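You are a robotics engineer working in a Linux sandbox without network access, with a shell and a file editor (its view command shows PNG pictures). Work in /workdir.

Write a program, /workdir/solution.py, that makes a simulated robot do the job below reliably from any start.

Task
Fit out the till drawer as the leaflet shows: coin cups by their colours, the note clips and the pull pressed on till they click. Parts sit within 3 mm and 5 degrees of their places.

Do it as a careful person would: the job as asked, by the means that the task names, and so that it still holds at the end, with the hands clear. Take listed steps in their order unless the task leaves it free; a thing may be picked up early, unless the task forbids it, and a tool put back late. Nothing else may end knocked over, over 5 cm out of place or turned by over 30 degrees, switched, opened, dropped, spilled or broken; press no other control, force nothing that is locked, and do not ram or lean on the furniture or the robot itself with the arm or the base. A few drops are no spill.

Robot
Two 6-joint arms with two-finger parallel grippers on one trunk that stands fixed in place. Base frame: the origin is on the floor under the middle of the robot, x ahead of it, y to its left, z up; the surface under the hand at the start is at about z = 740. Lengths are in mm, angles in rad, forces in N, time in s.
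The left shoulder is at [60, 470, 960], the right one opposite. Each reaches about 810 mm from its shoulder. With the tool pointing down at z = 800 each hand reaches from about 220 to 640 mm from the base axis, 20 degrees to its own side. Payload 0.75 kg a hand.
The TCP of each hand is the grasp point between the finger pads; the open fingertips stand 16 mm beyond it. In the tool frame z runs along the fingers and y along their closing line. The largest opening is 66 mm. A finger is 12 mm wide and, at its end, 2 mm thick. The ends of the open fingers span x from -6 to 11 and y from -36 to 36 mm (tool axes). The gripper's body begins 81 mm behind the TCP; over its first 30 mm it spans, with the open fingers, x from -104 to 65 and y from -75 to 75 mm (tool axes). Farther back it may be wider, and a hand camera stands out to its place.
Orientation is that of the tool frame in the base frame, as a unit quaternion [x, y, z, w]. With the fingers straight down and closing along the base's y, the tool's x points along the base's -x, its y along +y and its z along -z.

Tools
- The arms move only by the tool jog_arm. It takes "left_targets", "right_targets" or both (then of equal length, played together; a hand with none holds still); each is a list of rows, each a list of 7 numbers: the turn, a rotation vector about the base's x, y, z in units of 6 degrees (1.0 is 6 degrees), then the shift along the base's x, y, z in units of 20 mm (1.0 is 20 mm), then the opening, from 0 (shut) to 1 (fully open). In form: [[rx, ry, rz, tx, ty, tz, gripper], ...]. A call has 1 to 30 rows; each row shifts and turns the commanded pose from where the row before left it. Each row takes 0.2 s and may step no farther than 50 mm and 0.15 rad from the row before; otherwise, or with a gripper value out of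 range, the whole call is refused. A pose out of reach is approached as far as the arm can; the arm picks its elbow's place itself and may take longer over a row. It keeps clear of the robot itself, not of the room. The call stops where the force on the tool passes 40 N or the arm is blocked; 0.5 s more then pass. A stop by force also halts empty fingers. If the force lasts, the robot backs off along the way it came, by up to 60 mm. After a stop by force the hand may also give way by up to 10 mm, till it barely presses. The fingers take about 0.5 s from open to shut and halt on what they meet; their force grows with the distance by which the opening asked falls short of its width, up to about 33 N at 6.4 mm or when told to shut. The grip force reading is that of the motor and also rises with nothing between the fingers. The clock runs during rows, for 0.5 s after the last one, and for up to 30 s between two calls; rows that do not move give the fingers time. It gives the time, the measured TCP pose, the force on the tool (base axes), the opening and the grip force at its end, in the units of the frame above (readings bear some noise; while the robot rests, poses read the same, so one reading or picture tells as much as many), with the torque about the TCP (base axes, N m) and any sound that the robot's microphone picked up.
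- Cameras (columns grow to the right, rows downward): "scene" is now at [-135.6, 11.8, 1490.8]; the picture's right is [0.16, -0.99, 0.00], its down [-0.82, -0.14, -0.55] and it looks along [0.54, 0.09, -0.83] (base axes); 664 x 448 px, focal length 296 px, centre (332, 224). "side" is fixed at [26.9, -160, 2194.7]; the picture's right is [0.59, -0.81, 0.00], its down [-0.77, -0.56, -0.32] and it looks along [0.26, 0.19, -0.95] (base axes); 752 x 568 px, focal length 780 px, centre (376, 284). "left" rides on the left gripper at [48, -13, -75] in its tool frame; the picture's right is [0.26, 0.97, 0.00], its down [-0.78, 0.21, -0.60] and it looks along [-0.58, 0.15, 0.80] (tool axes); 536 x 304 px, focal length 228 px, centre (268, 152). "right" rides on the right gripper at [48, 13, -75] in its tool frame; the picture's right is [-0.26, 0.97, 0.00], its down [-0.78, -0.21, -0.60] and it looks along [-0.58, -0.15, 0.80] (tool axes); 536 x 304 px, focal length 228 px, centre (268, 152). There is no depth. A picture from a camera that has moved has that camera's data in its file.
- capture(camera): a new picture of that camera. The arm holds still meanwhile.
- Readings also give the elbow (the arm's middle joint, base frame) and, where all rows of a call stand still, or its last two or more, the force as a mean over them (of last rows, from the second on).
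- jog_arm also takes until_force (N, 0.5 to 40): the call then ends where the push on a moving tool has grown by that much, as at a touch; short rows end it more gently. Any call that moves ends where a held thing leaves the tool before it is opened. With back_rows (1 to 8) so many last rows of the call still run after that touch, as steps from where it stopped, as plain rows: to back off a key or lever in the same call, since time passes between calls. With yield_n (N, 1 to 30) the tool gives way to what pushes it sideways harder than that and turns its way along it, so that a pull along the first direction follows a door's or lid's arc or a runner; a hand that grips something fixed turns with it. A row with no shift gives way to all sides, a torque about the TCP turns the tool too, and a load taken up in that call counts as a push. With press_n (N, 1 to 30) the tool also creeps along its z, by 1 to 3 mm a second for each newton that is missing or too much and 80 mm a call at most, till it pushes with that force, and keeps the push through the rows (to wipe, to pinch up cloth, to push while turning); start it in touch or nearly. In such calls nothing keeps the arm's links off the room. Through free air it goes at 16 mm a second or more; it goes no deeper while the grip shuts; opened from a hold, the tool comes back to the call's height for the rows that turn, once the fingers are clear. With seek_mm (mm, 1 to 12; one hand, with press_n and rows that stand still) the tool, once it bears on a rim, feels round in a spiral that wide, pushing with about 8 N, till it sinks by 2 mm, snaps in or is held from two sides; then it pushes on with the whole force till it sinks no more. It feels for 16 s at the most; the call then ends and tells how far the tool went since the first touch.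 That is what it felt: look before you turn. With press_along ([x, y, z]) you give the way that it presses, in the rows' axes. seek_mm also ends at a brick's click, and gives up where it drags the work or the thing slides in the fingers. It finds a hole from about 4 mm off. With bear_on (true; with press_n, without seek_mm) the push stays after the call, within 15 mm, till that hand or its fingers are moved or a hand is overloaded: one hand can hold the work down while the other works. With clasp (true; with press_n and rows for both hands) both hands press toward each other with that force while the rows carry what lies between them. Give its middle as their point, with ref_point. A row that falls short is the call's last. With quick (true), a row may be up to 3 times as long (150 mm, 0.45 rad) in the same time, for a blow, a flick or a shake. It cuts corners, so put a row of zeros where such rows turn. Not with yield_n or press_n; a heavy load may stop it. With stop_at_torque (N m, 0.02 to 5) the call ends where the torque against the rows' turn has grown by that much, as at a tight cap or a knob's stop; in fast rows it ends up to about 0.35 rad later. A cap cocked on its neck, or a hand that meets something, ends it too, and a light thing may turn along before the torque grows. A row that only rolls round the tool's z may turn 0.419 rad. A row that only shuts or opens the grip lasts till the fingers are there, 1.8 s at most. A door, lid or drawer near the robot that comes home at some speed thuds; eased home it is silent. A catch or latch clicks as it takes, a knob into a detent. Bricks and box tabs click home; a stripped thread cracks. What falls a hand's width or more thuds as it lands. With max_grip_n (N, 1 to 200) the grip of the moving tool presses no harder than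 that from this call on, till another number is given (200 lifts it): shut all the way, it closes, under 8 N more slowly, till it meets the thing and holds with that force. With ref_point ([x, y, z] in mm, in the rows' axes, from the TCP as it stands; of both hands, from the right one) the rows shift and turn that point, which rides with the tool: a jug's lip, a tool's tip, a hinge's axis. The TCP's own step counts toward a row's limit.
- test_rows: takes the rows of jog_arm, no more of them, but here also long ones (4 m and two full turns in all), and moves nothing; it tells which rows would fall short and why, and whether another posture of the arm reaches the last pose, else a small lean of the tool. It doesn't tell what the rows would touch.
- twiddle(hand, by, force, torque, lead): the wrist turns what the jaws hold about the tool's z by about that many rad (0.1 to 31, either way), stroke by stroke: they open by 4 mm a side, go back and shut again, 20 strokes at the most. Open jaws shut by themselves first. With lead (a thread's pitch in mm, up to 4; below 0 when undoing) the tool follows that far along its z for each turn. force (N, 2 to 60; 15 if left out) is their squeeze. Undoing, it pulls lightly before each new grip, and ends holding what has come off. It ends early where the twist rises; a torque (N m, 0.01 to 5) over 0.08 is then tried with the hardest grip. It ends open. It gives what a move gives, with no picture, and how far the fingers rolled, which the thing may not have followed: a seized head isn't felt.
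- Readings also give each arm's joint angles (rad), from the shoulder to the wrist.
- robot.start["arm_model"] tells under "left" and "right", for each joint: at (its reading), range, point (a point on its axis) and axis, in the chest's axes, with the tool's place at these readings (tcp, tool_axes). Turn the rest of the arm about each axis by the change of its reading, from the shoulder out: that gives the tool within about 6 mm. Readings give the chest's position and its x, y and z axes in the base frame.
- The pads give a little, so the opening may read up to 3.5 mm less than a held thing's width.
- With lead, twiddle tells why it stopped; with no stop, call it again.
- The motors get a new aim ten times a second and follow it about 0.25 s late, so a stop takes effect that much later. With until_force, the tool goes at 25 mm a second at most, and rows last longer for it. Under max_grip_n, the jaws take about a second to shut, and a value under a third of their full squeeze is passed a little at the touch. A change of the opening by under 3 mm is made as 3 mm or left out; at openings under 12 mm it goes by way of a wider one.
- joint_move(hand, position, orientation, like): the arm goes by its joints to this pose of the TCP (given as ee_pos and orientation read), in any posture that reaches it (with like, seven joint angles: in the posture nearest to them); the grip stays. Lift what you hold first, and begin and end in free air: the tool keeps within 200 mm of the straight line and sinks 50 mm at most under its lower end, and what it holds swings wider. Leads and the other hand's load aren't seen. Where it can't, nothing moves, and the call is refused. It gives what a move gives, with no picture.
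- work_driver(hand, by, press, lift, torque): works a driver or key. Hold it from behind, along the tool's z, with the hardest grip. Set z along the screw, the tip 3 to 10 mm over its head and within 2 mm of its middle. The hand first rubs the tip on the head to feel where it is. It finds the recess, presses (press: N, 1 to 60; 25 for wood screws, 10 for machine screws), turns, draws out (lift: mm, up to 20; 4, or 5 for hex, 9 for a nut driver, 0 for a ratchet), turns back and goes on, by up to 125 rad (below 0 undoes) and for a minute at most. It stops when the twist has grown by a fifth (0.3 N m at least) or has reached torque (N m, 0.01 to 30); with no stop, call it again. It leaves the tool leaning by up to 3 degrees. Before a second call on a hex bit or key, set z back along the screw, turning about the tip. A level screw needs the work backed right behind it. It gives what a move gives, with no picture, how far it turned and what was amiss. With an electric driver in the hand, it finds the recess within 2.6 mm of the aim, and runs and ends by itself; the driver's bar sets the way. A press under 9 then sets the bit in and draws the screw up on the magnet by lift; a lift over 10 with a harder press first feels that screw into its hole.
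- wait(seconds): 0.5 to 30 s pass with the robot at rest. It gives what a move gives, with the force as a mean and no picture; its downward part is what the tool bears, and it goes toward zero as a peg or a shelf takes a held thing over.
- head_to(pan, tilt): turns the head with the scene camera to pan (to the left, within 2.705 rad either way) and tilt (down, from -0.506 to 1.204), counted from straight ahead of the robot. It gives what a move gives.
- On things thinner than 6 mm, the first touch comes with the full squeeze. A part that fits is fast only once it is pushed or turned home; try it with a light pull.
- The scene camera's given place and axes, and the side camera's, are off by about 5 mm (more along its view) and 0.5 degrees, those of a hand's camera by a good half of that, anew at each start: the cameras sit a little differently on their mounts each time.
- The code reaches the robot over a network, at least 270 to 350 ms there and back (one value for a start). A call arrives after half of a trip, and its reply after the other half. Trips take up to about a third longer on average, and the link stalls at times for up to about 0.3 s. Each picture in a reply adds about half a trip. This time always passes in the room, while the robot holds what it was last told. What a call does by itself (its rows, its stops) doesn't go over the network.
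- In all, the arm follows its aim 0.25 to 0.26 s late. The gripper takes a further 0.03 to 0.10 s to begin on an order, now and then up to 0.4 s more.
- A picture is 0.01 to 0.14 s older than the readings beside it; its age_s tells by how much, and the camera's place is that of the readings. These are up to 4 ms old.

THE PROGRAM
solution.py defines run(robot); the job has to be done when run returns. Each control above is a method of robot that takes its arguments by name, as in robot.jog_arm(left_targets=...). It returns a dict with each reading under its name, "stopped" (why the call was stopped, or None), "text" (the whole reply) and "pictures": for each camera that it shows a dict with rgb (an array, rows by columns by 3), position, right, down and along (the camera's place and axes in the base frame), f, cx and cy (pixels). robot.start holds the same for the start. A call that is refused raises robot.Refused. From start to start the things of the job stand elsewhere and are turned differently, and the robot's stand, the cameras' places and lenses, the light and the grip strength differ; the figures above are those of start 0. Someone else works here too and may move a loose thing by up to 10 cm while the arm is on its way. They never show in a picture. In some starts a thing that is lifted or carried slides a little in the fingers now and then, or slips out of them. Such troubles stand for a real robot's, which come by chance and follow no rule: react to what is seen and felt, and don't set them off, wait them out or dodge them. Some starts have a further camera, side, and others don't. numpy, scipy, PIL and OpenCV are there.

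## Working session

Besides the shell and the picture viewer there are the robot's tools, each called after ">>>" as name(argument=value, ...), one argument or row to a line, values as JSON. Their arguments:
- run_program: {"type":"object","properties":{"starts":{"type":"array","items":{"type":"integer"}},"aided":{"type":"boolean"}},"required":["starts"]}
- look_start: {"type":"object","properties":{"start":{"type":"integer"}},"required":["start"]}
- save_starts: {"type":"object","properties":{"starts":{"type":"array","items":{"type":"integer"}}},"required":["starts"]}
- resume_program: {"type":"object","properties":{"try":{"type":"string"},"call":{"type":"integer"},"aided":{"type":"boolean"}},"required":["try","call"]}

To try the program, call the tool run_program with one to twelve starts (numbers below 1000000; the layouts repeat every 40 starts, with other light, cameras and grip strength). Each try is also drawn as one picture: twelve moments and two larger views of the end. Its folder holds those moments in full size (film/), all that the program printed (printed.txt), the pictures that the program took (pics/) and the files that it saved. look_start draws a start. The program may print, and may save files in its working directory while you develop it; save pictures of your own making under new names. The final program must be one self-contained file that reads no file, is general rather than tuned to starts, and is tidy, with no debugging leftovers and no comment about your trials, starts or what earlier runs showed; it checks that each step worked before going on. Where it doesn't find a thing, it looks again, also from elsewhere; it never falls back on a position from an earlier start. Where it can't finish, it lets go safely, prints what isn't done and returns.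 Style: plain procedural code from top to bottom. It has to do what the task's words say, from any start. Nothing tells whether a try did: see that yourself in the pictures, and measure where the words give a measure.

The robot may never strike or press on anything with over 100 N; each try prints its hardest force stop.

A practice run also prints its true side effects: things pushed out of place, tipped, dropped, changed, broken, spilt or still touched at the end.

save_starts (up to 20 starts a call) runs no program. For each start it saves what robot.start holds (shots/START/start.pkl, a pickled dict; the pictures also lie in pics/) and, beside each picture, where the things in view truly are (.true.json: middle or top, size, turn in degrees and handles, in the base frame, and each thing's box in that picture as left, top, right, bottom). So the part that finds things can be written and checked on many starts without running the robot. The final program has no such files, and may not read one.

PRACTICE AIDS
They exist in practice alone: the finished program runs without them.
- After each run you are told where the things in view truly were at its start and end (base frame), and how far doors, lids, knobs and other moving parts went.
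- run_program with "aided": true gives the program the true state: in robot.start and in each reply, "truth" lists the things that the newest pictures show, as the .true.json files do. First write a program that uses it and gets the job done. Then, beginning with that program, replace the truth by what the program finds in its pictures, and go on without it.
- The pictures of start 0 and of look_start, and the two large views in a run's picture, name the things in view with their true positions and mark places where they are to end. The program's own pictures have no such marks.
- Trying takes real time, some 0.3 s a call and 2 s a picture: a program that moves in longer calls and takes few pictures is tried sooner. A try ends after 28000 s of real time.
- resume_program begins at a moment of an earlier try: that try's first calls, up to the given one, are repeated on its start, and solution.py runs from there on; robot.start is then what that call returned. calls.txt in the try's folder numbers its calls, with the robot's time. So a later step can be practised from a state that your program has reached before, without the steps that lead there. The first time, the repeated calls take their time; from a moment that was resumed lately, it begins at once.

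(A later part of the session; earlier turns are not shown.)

```bash
cd /workdir && cat src/13_handle.py src/14_box.py
```

```text
# ---------------------------------------------------------------- taking, passing and setting down

def grasp_of(part):
    """The index of the listed grasp that is nearest to the way in which the part is held."""
    probes = np.array([PAD, PAD + [20, 0, 0], PAD - [0, 0, 30]])
    return norm(apply(part.kind.grasps.frames, probes) - apply(inv(part.M), probes), axis=2).sum(1).argmin()


def close_on(arm, part, index):
    """Shuts the fingers on the part. The pads centre it and turn it square to themselves."""
    grasp, width = part.kind.grasps.frames[index], part.kind.grasps.widths[index]
    set_fingers(arm, 0, max_grip_n=part.kind.force)
    dev_note('closed', arm.name, part.name, width, arm.width)  # dev
    if not width - 5.5 < arm.width < width + 2.5:
        set_fingers(arm, width + 14)
        raise Trouble('the fingers did not close on the %s as they should' % part.name)
    M = inv(arm.M) @ pose(part)
    across, pinch = (M @ grasp)[:3, Y], apply(M @ grasp, PAD)
    square = frame_of(np.r_[0, 0, 0, np.cross(across, [0, 1, 0])])
    M = shift(*pinch * [1, 0, 1]) @ square @ shift(*-pinch) @ M
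    if part.parent is not None and part.parent.side:
        part.parent.held = None
    put(part, arm, arm.M @ M, spread_of((1, .15, 1), (.25, 1.5, .15)), arm.M @ shift(*PAD))
    arm.held, part.width = part, min(arm.width, width - .7)


def let_go(arm, extra=10):
    """Opens the fingers; the part stays where it is."""
    part, arm.held = arm.held, None
    put(part, None, pose(part), spread_of((1.5, 1.5, 1), (1, 1, 1.5)))
    set_fingers(arm, part.width + 1 + extra)


def take(part, arm, index, extra):
    """Comes down on a part that rests, and grips it."""
    grasp, width = part.kind.grasps.frames[index], part.kind.grasps.widths[index]
    park(other(arm))
    arm.opening, expected = 66., pose(part)
    travel(arm, shift(z=HOVER) @ expected @ grasp)
    loosen(part, part.kind.leeway / 16)
    seen, inspected, part.inspected = look(arm.camera, part), part.inspected, False
    if not (inspected if seen is None else seen) or certainty(part) < 3:
        part.inspected = inspect(part) or seen
        if not part.inspected:
            lose(part)
            raise Trouble('the %s is not where it was' % part.name)
        part.leads = part.leads + 1
        return False
    if np.abs(apply(pose(part), part.shape.corners) - apply(expected, part.shape.corners)).max() > 12:
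        return False
    arm.opening, across = min(width + extra, 66), (pose(part) @ grasp)[:3, Y]
    up = unit([0, 0, 1] - across[Z] * across)
    slide(arm, shift(*30 * up) @ pose(part) @ grasp, 15)
    if look(arm.camera, part) is False:
        lift(arm, 40)
        return False
    part.misses += 1
    slide(arm, shift(*14 * up) @ pose(part) @ grasp, 10)
    if norm(gap(arm.M, shift(*14 * up) @ pose(part) @ grasp)[:3]) > 2:
        settle(arm, shift(*14 * up) @ pose(part) @ grasp, -up, 1)
    slide(arm, pose(part) @ grasp, 5)
    try:
        if norm(gap(arm.M, pose(part) @ grasp)[:3]) > 4:
            raise Trouble('the fingers met something on the way to the %s' % part.name)
        close_on(arm, part, index)
    except Trouble:
        lift(arm)
        loosen(part, *leeway(part))
        raise
    part.misses = 0
    return True


def take_up(arm):
    """Lifts the held part. One that lies near the table's edge is brought inward on the way, where there is room."""
    spot = pose(arm.held)[:3, 3]
    outward = world.table[(world.table @ [*spot[:2], 1]).argmax(), :2]
    top = shift(*-outward * np.clip(100 - over_table(spot), 0, 70), HOVER) @ arm.M
    for bend in (shift(z=straight) @ arm.M for straight in (14, 48, HOVER)):
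        frames = np.vstack([between(wanted(arm), bend, 6), between(bend, top, 8)])
        path = backward(arm.side, frames)
        if strain(arm, frames[6:]).max() < np.inf and arm_room(arm, path[7:], 6).min() > 5 and np.abs(np.diff(path, axis=0)).max() < .4:
            return jog(arm, paced(arm.side, path, 15))
    lift(arm)


def check_held(arm):
    """Looks how the part lies in the fingers."""
    part = arm.held
    loosen(part, spread_of((1.5, 0, 1.5), (0, 1.5, 0)), arm.M @ shift(*PAD))
    return look(arm.camera, part)


def pass_on(giver, index, M):
    """The other hand takes the part by the given grasp, with the giver's tool at frame M."""
    taker, part = other(giver), giver.held
    grasp, width = part.kind.grasps.frames[index], part.kind.grasps.widths[index]
    park(taker)
    travel(giver, M)
    check_held(giver)
    taker.opening = min(width + 20, 66)
    travel(taker, pose(part) @ grasp @ shift(z=-55))
    look(taker.camera, part)
    slide(taker, pose(part) @ grasp @ shift(z=-25))
    look(taker.camera, part)
    slide(taker, pose(part) @ grasp @ shift(z=-7), 8)
    slide(taker, pose(part) @ grasp, 5)
    given = part.width
    try:
        close_on(taker, part, index)
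    except Trouble:
        slide(taker, taker.M @ shift(z=-55))
        raise
    set_fingers(giver, given + 16)
    slide(giver, giver.M @ shift(z=-55))
    park(giver)


def set_down(arm, M):
    """Sets the held part down so that it rests at frame M."""
    part = arm.held
    park(other(arm))
    box_was = pose(world.box)
    travel(arm, shift(z=HOVER) @ M @ inv(part.M))
    check_held(arm)
    if in_box(M[:3, 3]):
        M = pose(world.box) @ inv(box_was) @ M
    slide(arm, shift(z=8) @ M @ inv(part.M))
    slide(arm, shift(z=-1.5) @ M @ inv(part.M), 4, learning=0)
    let_go(arm)
    lift(arm)


def put_away(arm):
    """Sets the held part down in any way in which it can rest; a little short of the table where the fingers stand out."""
    part = arm.held
    holds, keep_off = [(arm, inv(part.M), part.width)], [(world.box_room, pose(world.box))]
    for rise in (0, 4, 8, 20):
        for k in np.argsort(part.kind.rest_costs[:, grasp_of(part)]):
            M = free_spot(part, shift(z=rise) @ part.kind.rests[k], holds, keep_off)
            if M is not None:
                set_down(arm, M)
                return put(part, None, shift(z=-rise) @ M, part.kind.leeway / 4)
    raise Trouble('no free spot for the %s' % part.name)


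def empty_hands():
    for arm in world.arms:
        if arm.held:
            put_away(arm)


def nudge(part):
    """Pushes a part that cannot be taken toward more room and nearer to an arm."""
    count, choices = 8000, []
    skin, others = apply(pose(part), part.shape.skin), bodies_on_table(part)
    middle, turns, touches = skin.mean(0), rng.uniform(-np.pi, np.pi, (3, count)), rng.choice(skin, count)
    ways = spin(Z, turns[0])[:, :3, X]
    starts = spin(Z, turns[1]) @ spin(Y, np.pi - rng.uniform(0, 1.1, count)) @ spin(Z, turns[2]) @ shift(*-TIP)
    starts[:, :3, 3] += touches - 12 * ways - [0, 0, 5]
    ends = starts.copy()
    ends[:, :3, 3] += 50 * ways
    room = room_around(rng.choice(skin, 60) + 38 * ways[:, None] + [0, 0, 3], others, 12, -np.inf).min(1)
    losses = norm((middle + 38 * ways - [400, np.copysign(330, middle[Y]), 0]) * [.3, .12, 0], axis=1) + np.where(room > 0, -room / 2, np.inf)
    losses += np.abs(np.cross(touches - middle, ways)[:, Z]) / 6 + touches[:, Z] / 4
    for arm in world.arms:
        best = cheapest(strain(arm, starts) + strain(arm, ends) + losses, 400)
        costs = stance_cost(arm, starts[best], 0, bodies_on_table()) + stance_cost(arm, ends[best], 0, others) + losses[best]
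        choices += [(costs[k], arm, best[k]) for k in cheapest(costs, 1)]
    if not choices:
        lose(part)
        raise Trouble('the %s can be neither taken nor pushed' % part.name)
    _, arm, k = min(choices, key=lambda choice: choice[0])
    dev_note('MARK', 'NUDGE')  # dev
    park(other(arm))
    arm.opening = 0
    travel(arm, shift(z=HOVER) @ starts[k])
    slide(arm, shift(z=10) @ starts[k])
    lose(part)
    slide(arm, starts[k], 5, learning=0)
    slide(arm, ends[k], 5, learning=0)
    lift(arm)


def change_grip(arm, place, limit):
    """Passes the held part on or sets it down, if that leads home at a cost under the limit.
    Each kind of change that is tried costs more from then on, so that no way is tried for ever."""
    part, kind, grasps, side = arm.held, place.kind, place.kind.grasps, int(arm is world.arms[1])
    for _ in range(8):
        taking = onward_costs(place) + grasps.costs
        passing = np.where(kind.apart[grasp_of(part)], place.passing[side] + taking[1 - side], np.inf)
        setting = place.setting[side, :, :, None] + (kind.rest_costs + kind.rest_costs[:, [grasp_of(part)]])[:, None] + taking
        dev_note('change', passing.min(), setting.min())  # dev
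        if min(passing.min(), setting.min()) >= limit:
            break
        if passing.min() < setting.min():
            for index in cheapest(passing, 10):
                place.passing[side] += .5
                M = meeting(arm, grasps.frames[index], grasps.widths[index])
                if M is not None:
                    try:
                        pass_on(arm, index, M)
                    except Trouble:
                        place.passing[side] += 4
                        raise
                    return True
        else:
            rest, taker, _ = np.unravel_index(setting.argmin(), setting.shape)
            for index in cheapest(setting[rest, taker], 5):
                place.setting[side, rest, taker] += 2
                M = free_spot(part, kind.rests[rest], [(arm, inv(part.M), part.width), (world.arms[taker], grasps.frames[index], grasps.widths[index])])
                if M is not None:
                    set_down(arm, M)
                    return True
    return False
# ---------------------------------------------------------------- sliding the box within reach

def check_box():
    """Where the last picture has missed the box, the head's camera decides whether it is gone."""
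    box, first = world.box, world.box.quality
    if box.seen is False and not look(world.scene, box) and max(first, box.quality) < .35:
        lose(box)
        raise Trouble('the box is not where it was')


def see_box(camera, *things):
    """Like look, for a picture that must show the box."""
    loosen(world.box, spread_of((.3, .3, 0), (0, 0, .06)))
    seen = look(camera, *things)
    check_box()
    return seen


def roomy(arm, frames, openings, place):
    """Some of the tool frames, counted from the box, that have room when the parts before the place are in."""
    bodies = [(world.box.shape, np.eye(4))] + [(earlier.kind.shape, earlier.M) for earlier in world.places[:place.number]]
    down = frames[:, Z, Z] < -.45
    frames = frames[down][hand_room(arm, frames[down], np.resize(openings, len(frames))[down], bodies, 3, 0) > .5]
    return frames[rng.permutation(len(frames))[:60]]


def clear_of_leaflet(frames):
    """At which tool frames the hand stays in front of the leaflet's plane."""
    leaflet = world.fixtures[0]
    plane = np.array([0, -.838, .545, 0]) @ inv(pose(leaflet)) @ frames if known(leaflet) else np.array([0, 0, 0, np.inf])
    return (plane[..., :3] @ HAND_CORNERS.T).min(-1) + plane[..., 3] > 10


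def reach_costs(spots, place, passing=PASSING):
    """How awkward a place is for the arms, with the box at each of the frames. The table must be under the place."""
    def least(arm, frames, openings, run_up=0):
        frames = roomy(arm, frames, openings, place)
        strains = np.max([descent_strain(arm, spots[:, None] @ shift(y=-back) @ frames) for back in {0, run_up}], 0)
        return strains.min(1, initial=40, where=clear_of_leaflet(spots[:, None] @ frames))

    kind, firm = place.kind, place.kind.grasps.costs < 2
    grasps = np.vstack([shift(*-1.5 * place.way) @ place.M @ turn @ kind.grasps.frames[firm] for turn in kind.alike])
    sides = [np.sign(pose(part)[Y, 3]) for part in loose_parts() if part.kind is kind and abs(pose(part)[Y, 3]) > 170]
    costs = np.array([least(arm, grasps, kind.grasps.widths[firm] + 4, RUN_UP * place.way[Y])
                      + passing * np.mean(np.array(sides or [0]) == -arm.side) for arm in world.arms])
    if place.way[Y]:
        costs += [least(other(arm), back_wall_grasps()[0], 26) for arm in world.arms]
    support = over_table(apply(spots @ place.M, kind.shape.corners.reshape(-1, 3))).min(1)
    return costs.min(0) + np.clip(5 - support, 0, 20)


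def box_paths(goals):
    return np.array([between(pose(world.box), goal, 6) for goal in goals])


def best_spot(places, wedged=None):
    """The frame to which the box is best slid for the places, and off a wedged part, with the parts that are in the way; or None."""
    start, count = pose(world.box), 3000
    goals = start @ spin(Z, rng.uniform(-.4, .4, count))
    goals[:, :2, 3] += rng.normal(size=(count, 2)) * rng.uniform(20, 170, (count, 1))
    corners, rim = apply(goals, RIM), np.vstack([np.linspace(a, b, 14) for a, b in zip(RIM, np.roll(RIM, 1, 0))])
    on_table = (over_table(corners) > (-45 if places[0].kind.snaps else 10)) & (corners[..., X] > PLATFORM + 55)
    goals = np.concatenate([[start], goals[on_table.all(1) & (norm(goals[:, :2, 3] - [400, 0], axis=1) < 200)][:500]])
    swept = apply(box_paths(goals), rim)
    costs = norm(goals[:, :3, 3] - start[:3, 3], axis=1) / 100 + 6 * (np.arange(len(goals)) > 0)
    costs += np.maximum(15 - over_table(apply(goals, RIM)).min(1), 0) / 5
    blocked = []
    for thing in [fixture for fixture in world.fixtures if known(fixture)] + loose_parts():
        M = pose(thing)
        outline = ConvexHull(apply(M, thing.shape.corners.reshape(-1, 3))[:, :2]).equations
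        room = (swept[..., :2] @ outline[:, :2].T + outline[:, 2]).max(3).min(2)
        blocks = (room.min(1) < min(room[0, 0] - 2, 14)) & ~in_box(M[:3, 3])
        costs += np.where(blocks, np.inf if thing.kind.grasps is None or thing.shape.radius > 100 or thing is wedged else 7, 0)
        costs += 3 * np.maximum(55 - room[:, -1], 0) * (thing is wedged)
        blocked.append((thing, blocks))
    able = np.flatnonzero(costs < np.inf)
    costs[able] += sum(reach_costs(goals[able], place) * (3 if place is places[0] else 1) for place in places)
    costs[0] += 100 * (onward_costs(places[0]).min() == np.inf)
    best = costs.argmin()
    dev_note('box cost', costs[0], costs[best], goals[best][:2, 3], gap(start, goals[best])[5] / DEG, [t.name for t, b in blocked if b[best]])  # dev
    return (goals[best], [thing for thing, blocks in blocked if blocks[best]]) if best else None


def grip_box(arm, grasp, width):
    arm.opening = 66.
    travel(arm, shift(z=HOVER) @ pose(world.box) @ grasp)
    see_box(arm.camera)
    arm.opening = width + 14
    slide(arm, shift(z=25) @ pose(world.box) @ grasp, 15)
    slide(arm, pose(world.box) @ grasp, 7)
    set_fingers(arm, 0, max_grip_n=200)
    loosen(world.box, spread_of((2, 2, 0), (0, 0, .7)))
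    dev_note('box grip', arm.name, width, arm.width)  # dev
    if not width - 5.5 < arm.width < width + 7:
        raise Trouble('the fingers did not close on the box as they should')


def release_box(arms):
    for arm in arms:
        arm.opening = arm.width + 16
    if arms:
        send(*map(standing, arms))
    for arm in arms:
        lift(arm)


def box_grips(goal):
    """Which hands take the box by which grasps, to slide it to a frame: both, if they can."""
    grasps, (left, right) = world.box.kind.grasps, world.arms
    frames = pose(world.box) @ grasps.frames
    around = bodies_on_table(world.box, *(place.part for place in world.places))
    costs = [stance_cost(arm, frames, grasps.widths + 14, bodies_on_table()) + grasps.costs
             + stance_cost(arm, goal @ grasps.frames, grasps.widths + 16, around) for arm in world.arms]
    span = cdist(frames[:, :3, 3], frames[:, :3, 3])
    pairs = np.where(span > 170, costs[0][:, None] + costs[1] - span / 60, np.inf)
    for i, j in zip(*np.unravel_index(cheapest(pairs.ravel(), 40), pairs.shape)):
        imagine(left, frames[i])
        left.sweep = [(0, 0, HOVER)]
        room = arm_room(right, backward(right.side, np.array([frames[j], shift(z=HOVER) @ frames[j]])), 20, bodies_of(left))
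        imagine(left)
        left.sweep = ()
        if room.min() > 15:
            return [(left, i), (right, j)]
    side, index = np.unravel_index(np.argmin(costs), np.shape(costs))
    if costs[side][index] == np.inf:
        raise Trouble('the box cannot be gripped')
    return [(world.arms[side], index)]


def slide_box(goal):
    grips = box_grips(goal)
    arms = [arm for arm, _ in grips]
    for arm in world.arms:
        park(arm)
    for arm, index in grips:
        grip_box(arm, world.box.kind.grasps.frames[index], world.box.kind.grasps.widths[index])
    start = pose(world.box)
    path = between(start, goal, 4 + int(np.abs(apply(goal, RIM) - apply(start, RIM)).max() / 12))[1:]
    holds = [inv(start) @ wanted(arm) for arm in arms]
    try:
        send(*[(arm, rows_along(arm, backward(arm.side, path @ hold))) for arm, hold in zip(arms, holds)])
    finally:
        moved = np.mean([gap(start, arm.M @ inv(hold)) for arm, hold in zip(arms, holds)], 0)
        put(world.box, None, shift(*moved[:2]) @ start @ spin(Z, moved[5]), world.box.kind.leeway)
        release_box(arms)
    see_box(arms[-1].camera)
    dev_note('slid', gap(pose(world.box), goal) * [1, 1, 1, 57, 57, 57])  # dev


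def move_aside(part, keep_off):
    """Sets a part down elsewhere."""
    unusual = np.arange(len(part.kind.rests))[:, None] >= part.kind.usual
    onward = np.tile((part.kind.rest_costs + 10 * unusual).min(0), (2, 1))
    for _ in range(5):
        _, arm, index, extra = best_pick([part], onward)
        hold = arm, part.kind.grasps.frames[index], part.kind.grasps.widths[index]
        spots = (free_spot(part, rest, [hold], keep_off) for rest, cost in zip(part.kind.rests, part.kind.rest_costs[:, index]) if cost < np.inf)
        M = next((M for M in spots if M is not None), None)
        if M is None:
            onward[int(arm is world.arms[1])] = np.inf
        elif take(part, arm, index, extra):
            take_up(arm)
            return set_down(arm, M)
    raise Trouble('the %s cannot be moved aside' % part.name)


def bring_box(places, wedged=None):
    """Slides the box to where the arms reach the places well, or off a wedged part. False if that is not worth it."""
    empty_hands()
    take_stock()
    for n in range(1 if wedged else 3):
        find_lost()
        spot = best_spot(places, wedged)
        if spot is None:
            return n > 0
        goal, parts = spot
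        for part in parts:
            if part.misses > 2:
                make_room(part, places)
                raise Trouble('the %s is in the way of the box' % part.name)
            move_aside(part, [(world.box_room, M) for M in box_paths([goal])[0]])
        slide_box(goal)
    return True


def make_room(part, places):
    """For a part that cannot be taken: slides the box off it, or else pushes the part."""
    part.misses = 0
    if not inspect(part):
        return lose(part)
    skin = apply(pose(part), part.shape.skin)
    beside_box = not in_box(skin.mean(0)) and room_around(skin, [(world.box.shape, pose(world.box))], 30, -np.inf).min() < 25
    if not (beside_box and bring_box(places, part)):
        nudge(part)
```

```bash
cd /workdir && cat src/15_seat.py src/16_job.py
```

```text
# ---------------------------------------------------------------- seating a part

# Where a part does not go in, the aim is moved by so many mm across its way.
SIDE_STEPS = 1.6 * np.array([(0, 0), (0, 0), (0, 1), (0, -1), (1, 0), (-1, 0)])


def way_in(place):
    return pose(world.box)[:3, :3] @ place.way


def on_the_way(place, short):
    """Where the part is to be, counted from its place, when it is that far short of it."""
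    return place.aim - short * place.way - max(short - place.bend, 0) * place.wall / 4


def aim_doubt(part, place):
    """How unsure the part's place is against the box; along the way in, that counts less."""
    return corner_doubt(part, relation(part, world.box)[1], (np.eye(3) - .45 * np.outer(place.way, place.way)) @ place.M[:3, :3])


def misfit(part, place):
    """The frame, in the box's axes at the place, by which the part is off it."""
    frames = inv(shift(*place.M[:3, 3])) @ inv(pose(world.box)) @ pose(part) @ part.kind.alike
    frames[:, :3, :3] = frames[:, :3, :3] @ place.M[:3, :3].T
    return frames[np.trace(frames, 0, 1, 2).argmax()]


def miss(part, place):
    """How far the part's corners are from where they belong, in the box's axes."""
    corners = part.shape.corners.reshape(-1, 3) @ place.M[:3, :3].T
    return apply(misfit(part, place), corners) - corners


def height(part, place):
    """How far the part's proudest corner still has to go."""
    return -(miss(part, place) @ place.way).min()


def astray(part, place):
    """How far the part's worst corner is out of line with its way in."""
    off = miss(part, place)
    return np.abs((off - on_the_way(place, -(off @ place.way).mean())) * (1 - np.abs(place.way))).max()


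def is_adrift(part, place):
    """Whether the first cup of a pair stands so far off its wall that the second has no room."""
    return place.mate is None and miss(part, place).mean(0) @ place.wall < -1.3


def watch(arm):
    """Looks at the held part with its own hand's camera, and with the other hand's if that has come to watch."""
    see_box(arm.camera, arm.held)
    if not other(arm).parked and other(arm).opening:
        look(other(arm).camera, arm.held)
        check_box()


def measure(arm, place, afresh):
    """Looks from more places, till it is well known how the held part lies over the box."""
    part, way = arm.held, way_in(place)
    watch(arm)
    for n in range(3):
        dev_note('doubt', aim_doubt(part, place))  # dev
        if aim_doubt(part, place) < .65 and part.seen and world.box.seen and (n or not afresh):
            break
        arm.sweep = [way * (place.kind.entry + 12), way * -30]
        try:
            inspect(part, world.box)
        finally:
            arm.sweep = ()
        check_box()


def tool_for(part, place, short):
    """The tool frame that puts the held part that far short of its place."""
    frames = pose(world.box) @ shift(*on_the_way(place, short)) @ place.M @ part.kind.alike
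    return frames[np.einsum('nij,ij->n', frames[:, :3, :3], pose(part)[:3, :3]).argmax()] @ inv(part.M)


def line_up(arm, place):
    """Brings the held part in line with its place, just short of it."""
    for n in range(7):
        settle(arm, tool_for(arm.held, place, place.kind.entry + 3), way_in(place), max(1 / (n + 1), .3))
        watch(arm) if n < 2 else see_box(arm.camera)
        dev_note('aim', miss(arm.held, place).min(0), miss(arm.held, place).max(0))  # dev
        if astray(arm.held, place) < .7 + .2 * n:
            break
    dev_truth('before')  # dev


def is_past(arm, place, level):
    """Whether the held part, which has been in touch with its place, has gone in beyond that level."""
    part = arm.held
    loosen(part, spread_of((1, 0, 1), (0, 2, 0)), arm.M @ shift(*PAD))
    loosen(world.box, spread_of((1, 1 + 3 * place.way[Y], 0), (0, 0, .3)), pose(world.box))
    dev_note('pressed', height(part, place), DEV.last.get(arm.name + '_wrist_force'))  # dev
    watch(arm)
    dev_note('height', miss(part, place).min(0), miss(part, place).max(0))  # dev
    dev_truth('pressed')  # dev
    return height(part, place) < level or clicked(place)


def is_guided(arm, place):
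    return is_past(arm, place, place.kind.guided)


def clicked(place):
    return place.kind.snaps and world.clicks > place.clicks


def weave(arm, place, level, ways):
    """Goes a little past a level, slowly and weaving by three twists, so that each end of the part finds its way."""
    part, steps, goal = arm.held, np.arange(56), pose(world.box) @ shift(*place.M[:3, 3])
    waves = np.minimum(1, steps[::-1, None] / 6) * np.sin(np.outer(steps, [1.05, .65, .4]))
    frames = between(tool_for(part, place, level + 2), tool_for(part, place, level - 6), len(steps))
    jog(arm, backward(arm.side, goal @ [frame_of(twist) for twist in waves @ ways] @ inv(goal) @ frames), 0)
    slide(arm, tool_for(part, place, level - 9), 2.5, learning=0)


def interlock(arm, place):
    """Weaves where the part meets the dividers, wider each time, till they take it."""
    level, ways = place.kind.crossing
    for width in (2.5, 3.5, 4.5):
        slide(arm, tool_for(arm.held, place, level + 4), 3, learning=0)
        weave(arm, place, level, width * np.array(ways))
        if is_past(arm, place, level - 3):
            return True
    return False


def squeeze(arm, place):
    """The hands press toward each other, harder each time, till the held part clicks."""
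    way = way_in(place)
    for force in range(12, 37, 4):
        if arm.held and not clicked(place):
            dev_note('MARK', 'P%d' % force)  # dev
            try:
                send(shove(arm, force * (way - [0, 0, .12])), shove(other(arm), force * (-.9 * way - [0, 0, .18])))
            except Trouble as trouble:
                complain(trouble)


def press_against_hand(arm, place):
    """Presses the held part home while the other hand holds the box. A part that does not click is drawn back out."""
    helper, part = other(arm), arm.held
    costs = holding_costs(helper, *bodies_of(arm))
    if costs.min() == np.inf:
        return False
    try:
        grip_box(helper, back_wall_grasps()[0][costs.argmin()], 10)
        squeeze(arm, place)
    except Trouble as trouble:
        complain(trouble)
    if arm.held and not clicked(place):
        slide(arm, shift(*-16 * way_in(place)) @ arm.M, 4, learning=0)
    release_box([helper] * (helper.opening < 66))
    if not arm.held:
        raise Trouble('the %s is lost' % part.name)
    return is_guided(arm, place) and clicked(place)


def insert(arm, place, again):
    """Takes the lined-up part in. One that is caught at its entry would turn in the fingers, and so is not pressed."""
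    kind, way, place.clicks = place.kind, way_in(place), world.clicks
    sideways, turn = np.eye(3, 6)[place.way == 0], np.r_[0, 0, 0, place.way] / kind.shape.radius
    weave(arm, place, kind.entry, np.vstack([sideways * (1.2 + .5 * again), turn * again]))
    if kind.guided > kind.entry - 9 and not is_guided(arm, place) or kind.crossing and not interlock(arm, place):
        return False
    if place.wall.any():
        slide(arm, tool_for(arm.held, place, 9), 3, learning=0)
        slide(arm, tool_for(arm.held, place, 2), 3, learning=0)
        return is_past(arm, place, 12)
    if not kind.push:
        return not kind.snaps or clicked(place) or press_against_hand(arm, place)
    press(arm, way, min(kind.push, 12), kind.entry)
    guided = is_guided(arm, place)
    if not guided:
        press(arm, way, min(kind.push, 12), 60, seek_mm=3)
        guided = is_guided(arm, place)
    if guided and kind.snaps and not clicked(place):
        press(arm, way, kind.push, 10)
    press(arm, way, 1, 0)
    return guided


def expect_in(place, part, proud):
    """Takes the part to be in the place, and to stand out of it by up to that much."""
    place.part = part
    home = pose(world.box) @ shift(*place.M[:3, 3]) @ inv(misfit(part, place)) @ shift(*-place.M[:3, 3]) @ inv(pose(world.box)) @ pose(part)
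    put(part, world.box, shift(*-proud / 2 * way_in(place)) @ home, *seated_spread(place, max(proud / 2, 1)))


def leave_in(arm, place):
    """Lets go of the part in its place, and looks at it from above."""
    part = arm.held
    let_go(arm, 5)
    expect_in(place, part, max(height(part, place), 0) if part.kind.push else 3)
    lift(arm, 12)
    lift(arm, HOVER - 12)
    set_fingers(arm, 66)
    see_box(arm.camera, part)


def comes_free(arm, step):
    """Shifts the held part away from the box. If it sticks, so that the box comes along, both are put back."""
    start = arm.M
    slide(arm, shift(*step) @ start, 8, learning=0)
    if look(arm.camera) is not False or not other(arm).parked and look(other(arm).camera):
        learn_sag(arm, 1)
        return True
    dev_note('MARK', 'STUCK')  # dev
    slide(arm, start, 6, learning=0)
    loosen(world.box, *leeway(world.box))
    return False


def draw_out(arm, place):
    """Takes the held part back out of its place. False if it sticks there."""
    part, entry = arm.held, place.kind.entry
    for _ in range(3):
        if not comes_free(arm, -way_in(place) * (entry + 12 + (miss(part, place) @ place.way).max())):
            break
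        is_guided(arm, place)
        if (miss(part, place) @ place.way).max() < -entry - 2:
            return True
    return False


def join_front():
    """From now on the front counts as a piece of the box, so that its edges and holes tell where the box is."""
    place = next(place for place in world.places if place.kind.name == 'front')
    offset = np.r_[np.clip(place.part.M[X, 3], -1.2, 1.2), place.M[1:3, 3]]
    world.box.shape, place.part.M = joined(world.box.kind.shape, place.kind.shape, offset), shift(*offset)
    world.places[-1].beyond = offset * [1, 0, 0]


def seat(arm, place, turn):
    """Brings the held part over its place and tries till it goes in. If it does not, it is set down to be taken anew."""
    part, entry = arm.held, place.kind.entry
    if place.way[Y]:
        join_front()
    park(other(arm))
    travel(arm, shift(z=max(HOVER + (entry + 14) * place.way[Z], 15)) @ goal_of(place, entry + 14) @ turn @ inv(part.M))
    check_held(arm)
    for attempt, step in enumerate(SIDE_STEPS):
        place.aim = place.beyond + step @ np.eye(3)[place.way == 0]
        slide(arm, tool_for(part, place, entry + 12), 8)
        measure(arm, place, attempt)
        line_up(arm, place)
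        if attempt and direct_costs(arm, place).min() == np.inf:
            break
        if insert(arm, place, attempt > 0) or not draw_out(arm, place):
            return leave_in(arm, place)
        if place.mate:
            place.mate.done, place.mate.part.seen = False, None
            raise Trouble('the %s does not go in beside its mate' % part.name)
        if part.kind.holder:
            part.leads = np.minimum(part.leads, 2)
    complain('the %s does not go in' % part.name)
    lift(arm)
    put_away(arm)


def poke(place):
    """Presses with shut fingertips where the part stands proudest."""
    part, choices = place.part, []
    leans = [spin(Z, turn) @ spin(X, a) @ spin(Y, np.pi + b) @ shift(*-TIP)
             for turn in (0, np.pi) for a in np.linspace(-.8, .8, 9) for b in np.linspace(-.8, .8, 9)]
    M = shift(*place.M[:3, 3]) @ misfit(part, place) @ place.M @ shift(*-place.M[:3, :3].T @ place.M[:3, 3])
    for point, yaw in part.kind.pokes:
        frames = shift(*apply(M, np.array(point))) @ spin(Z, yaw + twist_of(place.M)[5]) @ leans
        for arm in world.arms:
            costs = stance_cost(arm, shift(z=5) @ pose(world.box) @ frames, 0, bodies_on_table()) - apply(M, np.array(point))[Z]
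            choices.append((costs.min() + arm.parked, arm, frames[costs.argmin()]))
    cost, arm, frame = min(choices, key=lambda choice: choice[0])
    if cost == np.inf:
        raise Trouble('the %s cannot be pressed' % part.name)
    park(other(arm))
    travel(arm, shift(z=40) @ pose(world.box) @ frame)
    see_box(arm.camera)
    set_fingers(arm, 0)
    slide(arm, shift(z=6) @ pose(world.box) @ frame)
    settle(arm, shift(z=4) @ pose(world.box) @ frame, -np.eye(3)[Z], 1)
    press(arm, -np.eye(3)[Z], max(part.kind.push, 6) + 2, height(part, place) + 20)
    press(arm, -np.eye(3)[Z], 1, 0)
    lift(arm)
    set_fingers(arm, 66)
    expect_in(place, part, max(height(part, place), 0))
    see_box(arm.camera, part)


def pinch(place):
    """Squeezes the pull against the front."""
    grasps = np.array([shift(x, FRONT_SLOT - 12, FLOOR + 26) @ spin(Y, np.pi + lean) @ spin(Z, turn) @ shift(*-PAD)
                       for x in (-13, 13) for lean in (-.5, -.25, 0, .25, .5) for turn in (0, np.pi)])
    costs = np.array([stance_cost(arm, pose(world.box) @ grasps, 50, bodies_on_table()) for arm in world.arms])
    if costs.min() == np.inf:
        raise Trouble('the pull cannot be pressed')
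    side, index = np.unravel_index((costs + rng.random(costs.shape)).argmin(), costs.shape)
    arm = world.arms[side]
    park(other(arm))
    grip_box(arm, grasps[index], 37)
    send(standing(arm, 4))
    release_box([arm])
    expect_in(place, place.part, 0)
    see_box(arm.camera, place.part)


def finish(place):
    """Checks the part in its place and presses it home where it is not. False if it has to come out again."""
    part = place.part
    for n in range(4):
        if not clicked(place) and (not part.seen or is_adrift(part, place) or height(part, place) > 1.8 + 2 * part.kind.snaps):
            loosen(part, *seated_spread(place, 2))
            seen = any([inspect(part), inspect(part)])
            check_box()
            if not seen:
                lose(part)
                break
        dev_note('RESULT', part.name, part.seen, clicked(place), miss(part, place).min(0), miss(part, place).max(0))  # dev
        dev_truth('after')  # dev
        askew = is_adrift(part, place) or np.ptp(miss(part, place) @ place.way) > min(20, part.shape.radius / 3)
        if not clicked(place) and (askew or n == 3 and height(part, place) > 2.7):
            put(part, None, pose(part), spread_of(1.5, 1))
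            break
        if clicked(place) or not part.kind.snaps and height(part, place) < 1.8 + .4 * n:
            return True
        if n == 3:
            print('No click was heard, but the %s is fully down after three more presses.' % part.name)
            return True
        pinch(place) if place.way[Y] else poke(place)
    place.part = None
    return False
# ---------------------------------------------------------------- the job

def set_up(robot):
    vars(world).update(robot=robot, clicks=0, begun=False, overhang=0, unsought=False, last_trouble=None)
    world.upper_arm = solid([block(-30, 85, -35, 35, -20, 330)], 'black', 14)
    world.forearm = solid([block(-30, 30, -35, 35, -30, 320)], 'black', 10)
    world.arms = [add_arm('left', 1, robot.start), add_arm('right', -1, robot.start)]
    world.box_room = solid([block(-175, 175, -170, 140, 0, 60)], 'birch', 40)
    add_node('platform', None, np.eye(4), spread_of(0, 0), solid([block(-300, PLATFORM, -650, 650, 700, PLATFORM_TOP)], 'black', 40))
    world.kinds = make_kinds()
    world.places = list_places()
    world.box, *world.fixtures = (add_thing(world.kinds[name]) for name in ('box', 'leaflet', 'rail', 'rack'))
    world.parts = [add_thing(place.kind) for place in world.places]
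    for name in {part.name for part in world.parts}:
        study(world.kinds[name])
    for arm in world.arms:
        joint_move(arm, parking(arm))
        arm.parked = True
    robot.head_to(pan=.05, tilt=.93)
    world.scene = add_node('scene', None, np.eye(4), spread_of((5, 5, 8), .5))
    world.scene.M = camera_frame(snap(world.scene))
    world.first_cov, world.first_frames = world.cov.copy(), [node.M for node in world.nodes]


def forget_all():
    """Goes back to what was known before the first look."""
    world.cov = world.first_cov.copy()
    for node, M in zip(world.nodes, world.first_frames):
        node.M = M
    for arm in world.arms:
        arm.offset, arm.slack = np.zeros((2, 6))
        imagine(arm)


def calibrate():
    """Learns the errors of joints and cameras from looks at the box. That holds only if the box has stood still meanwhile."""
    box, scene = world.box, world.scene
    first_view = inv(pose(scene)) @ pose(box)
    for arm in world.arms:
        look(arm.camera)
        for distance in (280, 240, 200, 180, 180, 180):
            go_and_see(pose(box)[:3, 3] + [*rng.normal(size=2) * 30, 25], [box], [arm], distance, distance / 5)
            look(arm.camera, box)
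        dev_note('offsets', arm.name, arm.offset / DEG, np.sqrt(np.diag(world.cov)[arm.slot]) / DEG)  # dev
        park(arm)
        snap(scene)
        fit = match(scene, box, pose(scene) @ first_view, box.kind.leeway / 4)
        dev_fit(scene, box, fit, 'still')  # dev
        if quality(fit) < box.kind.fair or np.abs(apply(frame_of(fit.twist), RIM) - RIM).max() > 2.5:
            raise Trouble('the box has been moved')


def survey():
    """Finds the things."""
    for arm in world.arms:
        park(arm)
    forget_all()
    snap(world.scene)
    outline_table(world.scene)
    detect(world.scene, [world.box, *world.fixtures])
    detect(world.scene, [part for part in world.parts if part.kind.plain])
    if world.box.M is None:
        raise Trouble('the box was not found')
    calibrate()
    for fixture in world.fixtures[1:]:
        if known(fixture):
            explore(pose(fixture)[:3, 3])
    take_stock()
    world.begun, world.overhang = True, 60
    dev_survey()  # dev
    return True


def recover():
    """Gets the hands up and away from whatever they were at."""
    for arm in world.arms:
        if arm.M[Z, Z] < -.4 and arm.M[Z, 3] < TABLE + 100:
            if not arm.held and arm.opening < arm.width:
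                set_fingers(arm, arm.width + 10)
            lift(arm, TABLE + 125 - arm.M[Z, 3])


def try_to(step, *details):
    """Takes a step and gives its outcome. Where there is trouble, it says so and gets the hands clear."""
    for action in (lambda: step(*details), recover, recover):
        try:
            return action()
        except Trouble as trouble:
            complain(trouble)


def fetch(place, whim):
    """Takes up a loose part that suits the place, once the box is in reach and clear of strays. Gives the arm that holds it, or None."""
    parts = strays() or [part for part in loose_parts() if part.kind is place.kind]
    if not parts:
        world.unsought = True
        raise Trouble('no %s is to be found' % place.kind.name)
    for part in parts:
        if part.kind is place.kind and certainty(part) > 3 and height(part, place) < 2.5 and np.abs(miss(part, place)).max() < 5 and not is_adrift(part, place):
            return expect_in(place, part, 2)
        if part.misses > 2:
            return make_room(part, world.places[place.number:])
        if part.kind is not place.kind:
            return move_aside(part, [(world.box_room, pose(world.box))])
    onward, awkward = onward_costs(place), reach_costs(pose(world.box)[None], place, 0)[0] > 5
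    if not strays() and (onward.min() == np.inf or awkward and place.box_tries <= whim):
        bring_box(world.places[place.number:])
        place.box_tries += 1
        return None
    part, arm, index, extra = best_pick(parts, onward, whim)
    if not take(part, arm, index, extra):
        return None
    if astray(part, place) < 8 and height(part, place) < place.kind.entry + 2 and not draw_out(arm, place):
        return leave_in(arm, place)
    take_up(arm)
    return arm


def advance(place, whim):
    """Does the next thing that brings a part nearer to the place. True once the part is home."""
    find_lost()
    if place.part is None:
        arm = next((arm for arm in world.arms if arm.held), None) or fetch(place, whim)
        if arm is None:
            return False
        part = arm.held
        if part.kind is not place.kind or strays():
            return put_away(arm)
        costs = direct_costs(arm, place)
        dev_note('direct', costs)  # dev
        if change_grip(arm, place, costs.min() - 2):
            return False
        if costs.min() == np.inf:
            return put_away(arm)
        seat(arm, place, place.kind.alike[costs.argmin()])
    return place.part is not None and finish(place)


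def next_place():
    return next((place for place in world.places if not place.done), None)


def work_on(place):
    place.done = try_to(advance, place, place.tries // 5)
    place.tries += 1


def rest_arms():
    if known(world.box):
        empty_hands()
    for arm in world.arms:
        park(arm)
    return True


def do_job():
    if not any(try_to(survey) for _ in range(5)):
        return
    any(try_to(bring_box, world.places) is not None for _ in range(3))
    while (place := next_place()) and place.tries < 35:
        work_on(place)


def run(robot):
    set_up(robot)
    do_job()
    any(try_to(rest_arms) for _ in range(3))
    left_over = [place.kind.name for place in world.places if not place.done]
    print('Not done: ' + ', '.join(left_over) if left_over else 'The till drawer is fitted out.')
```

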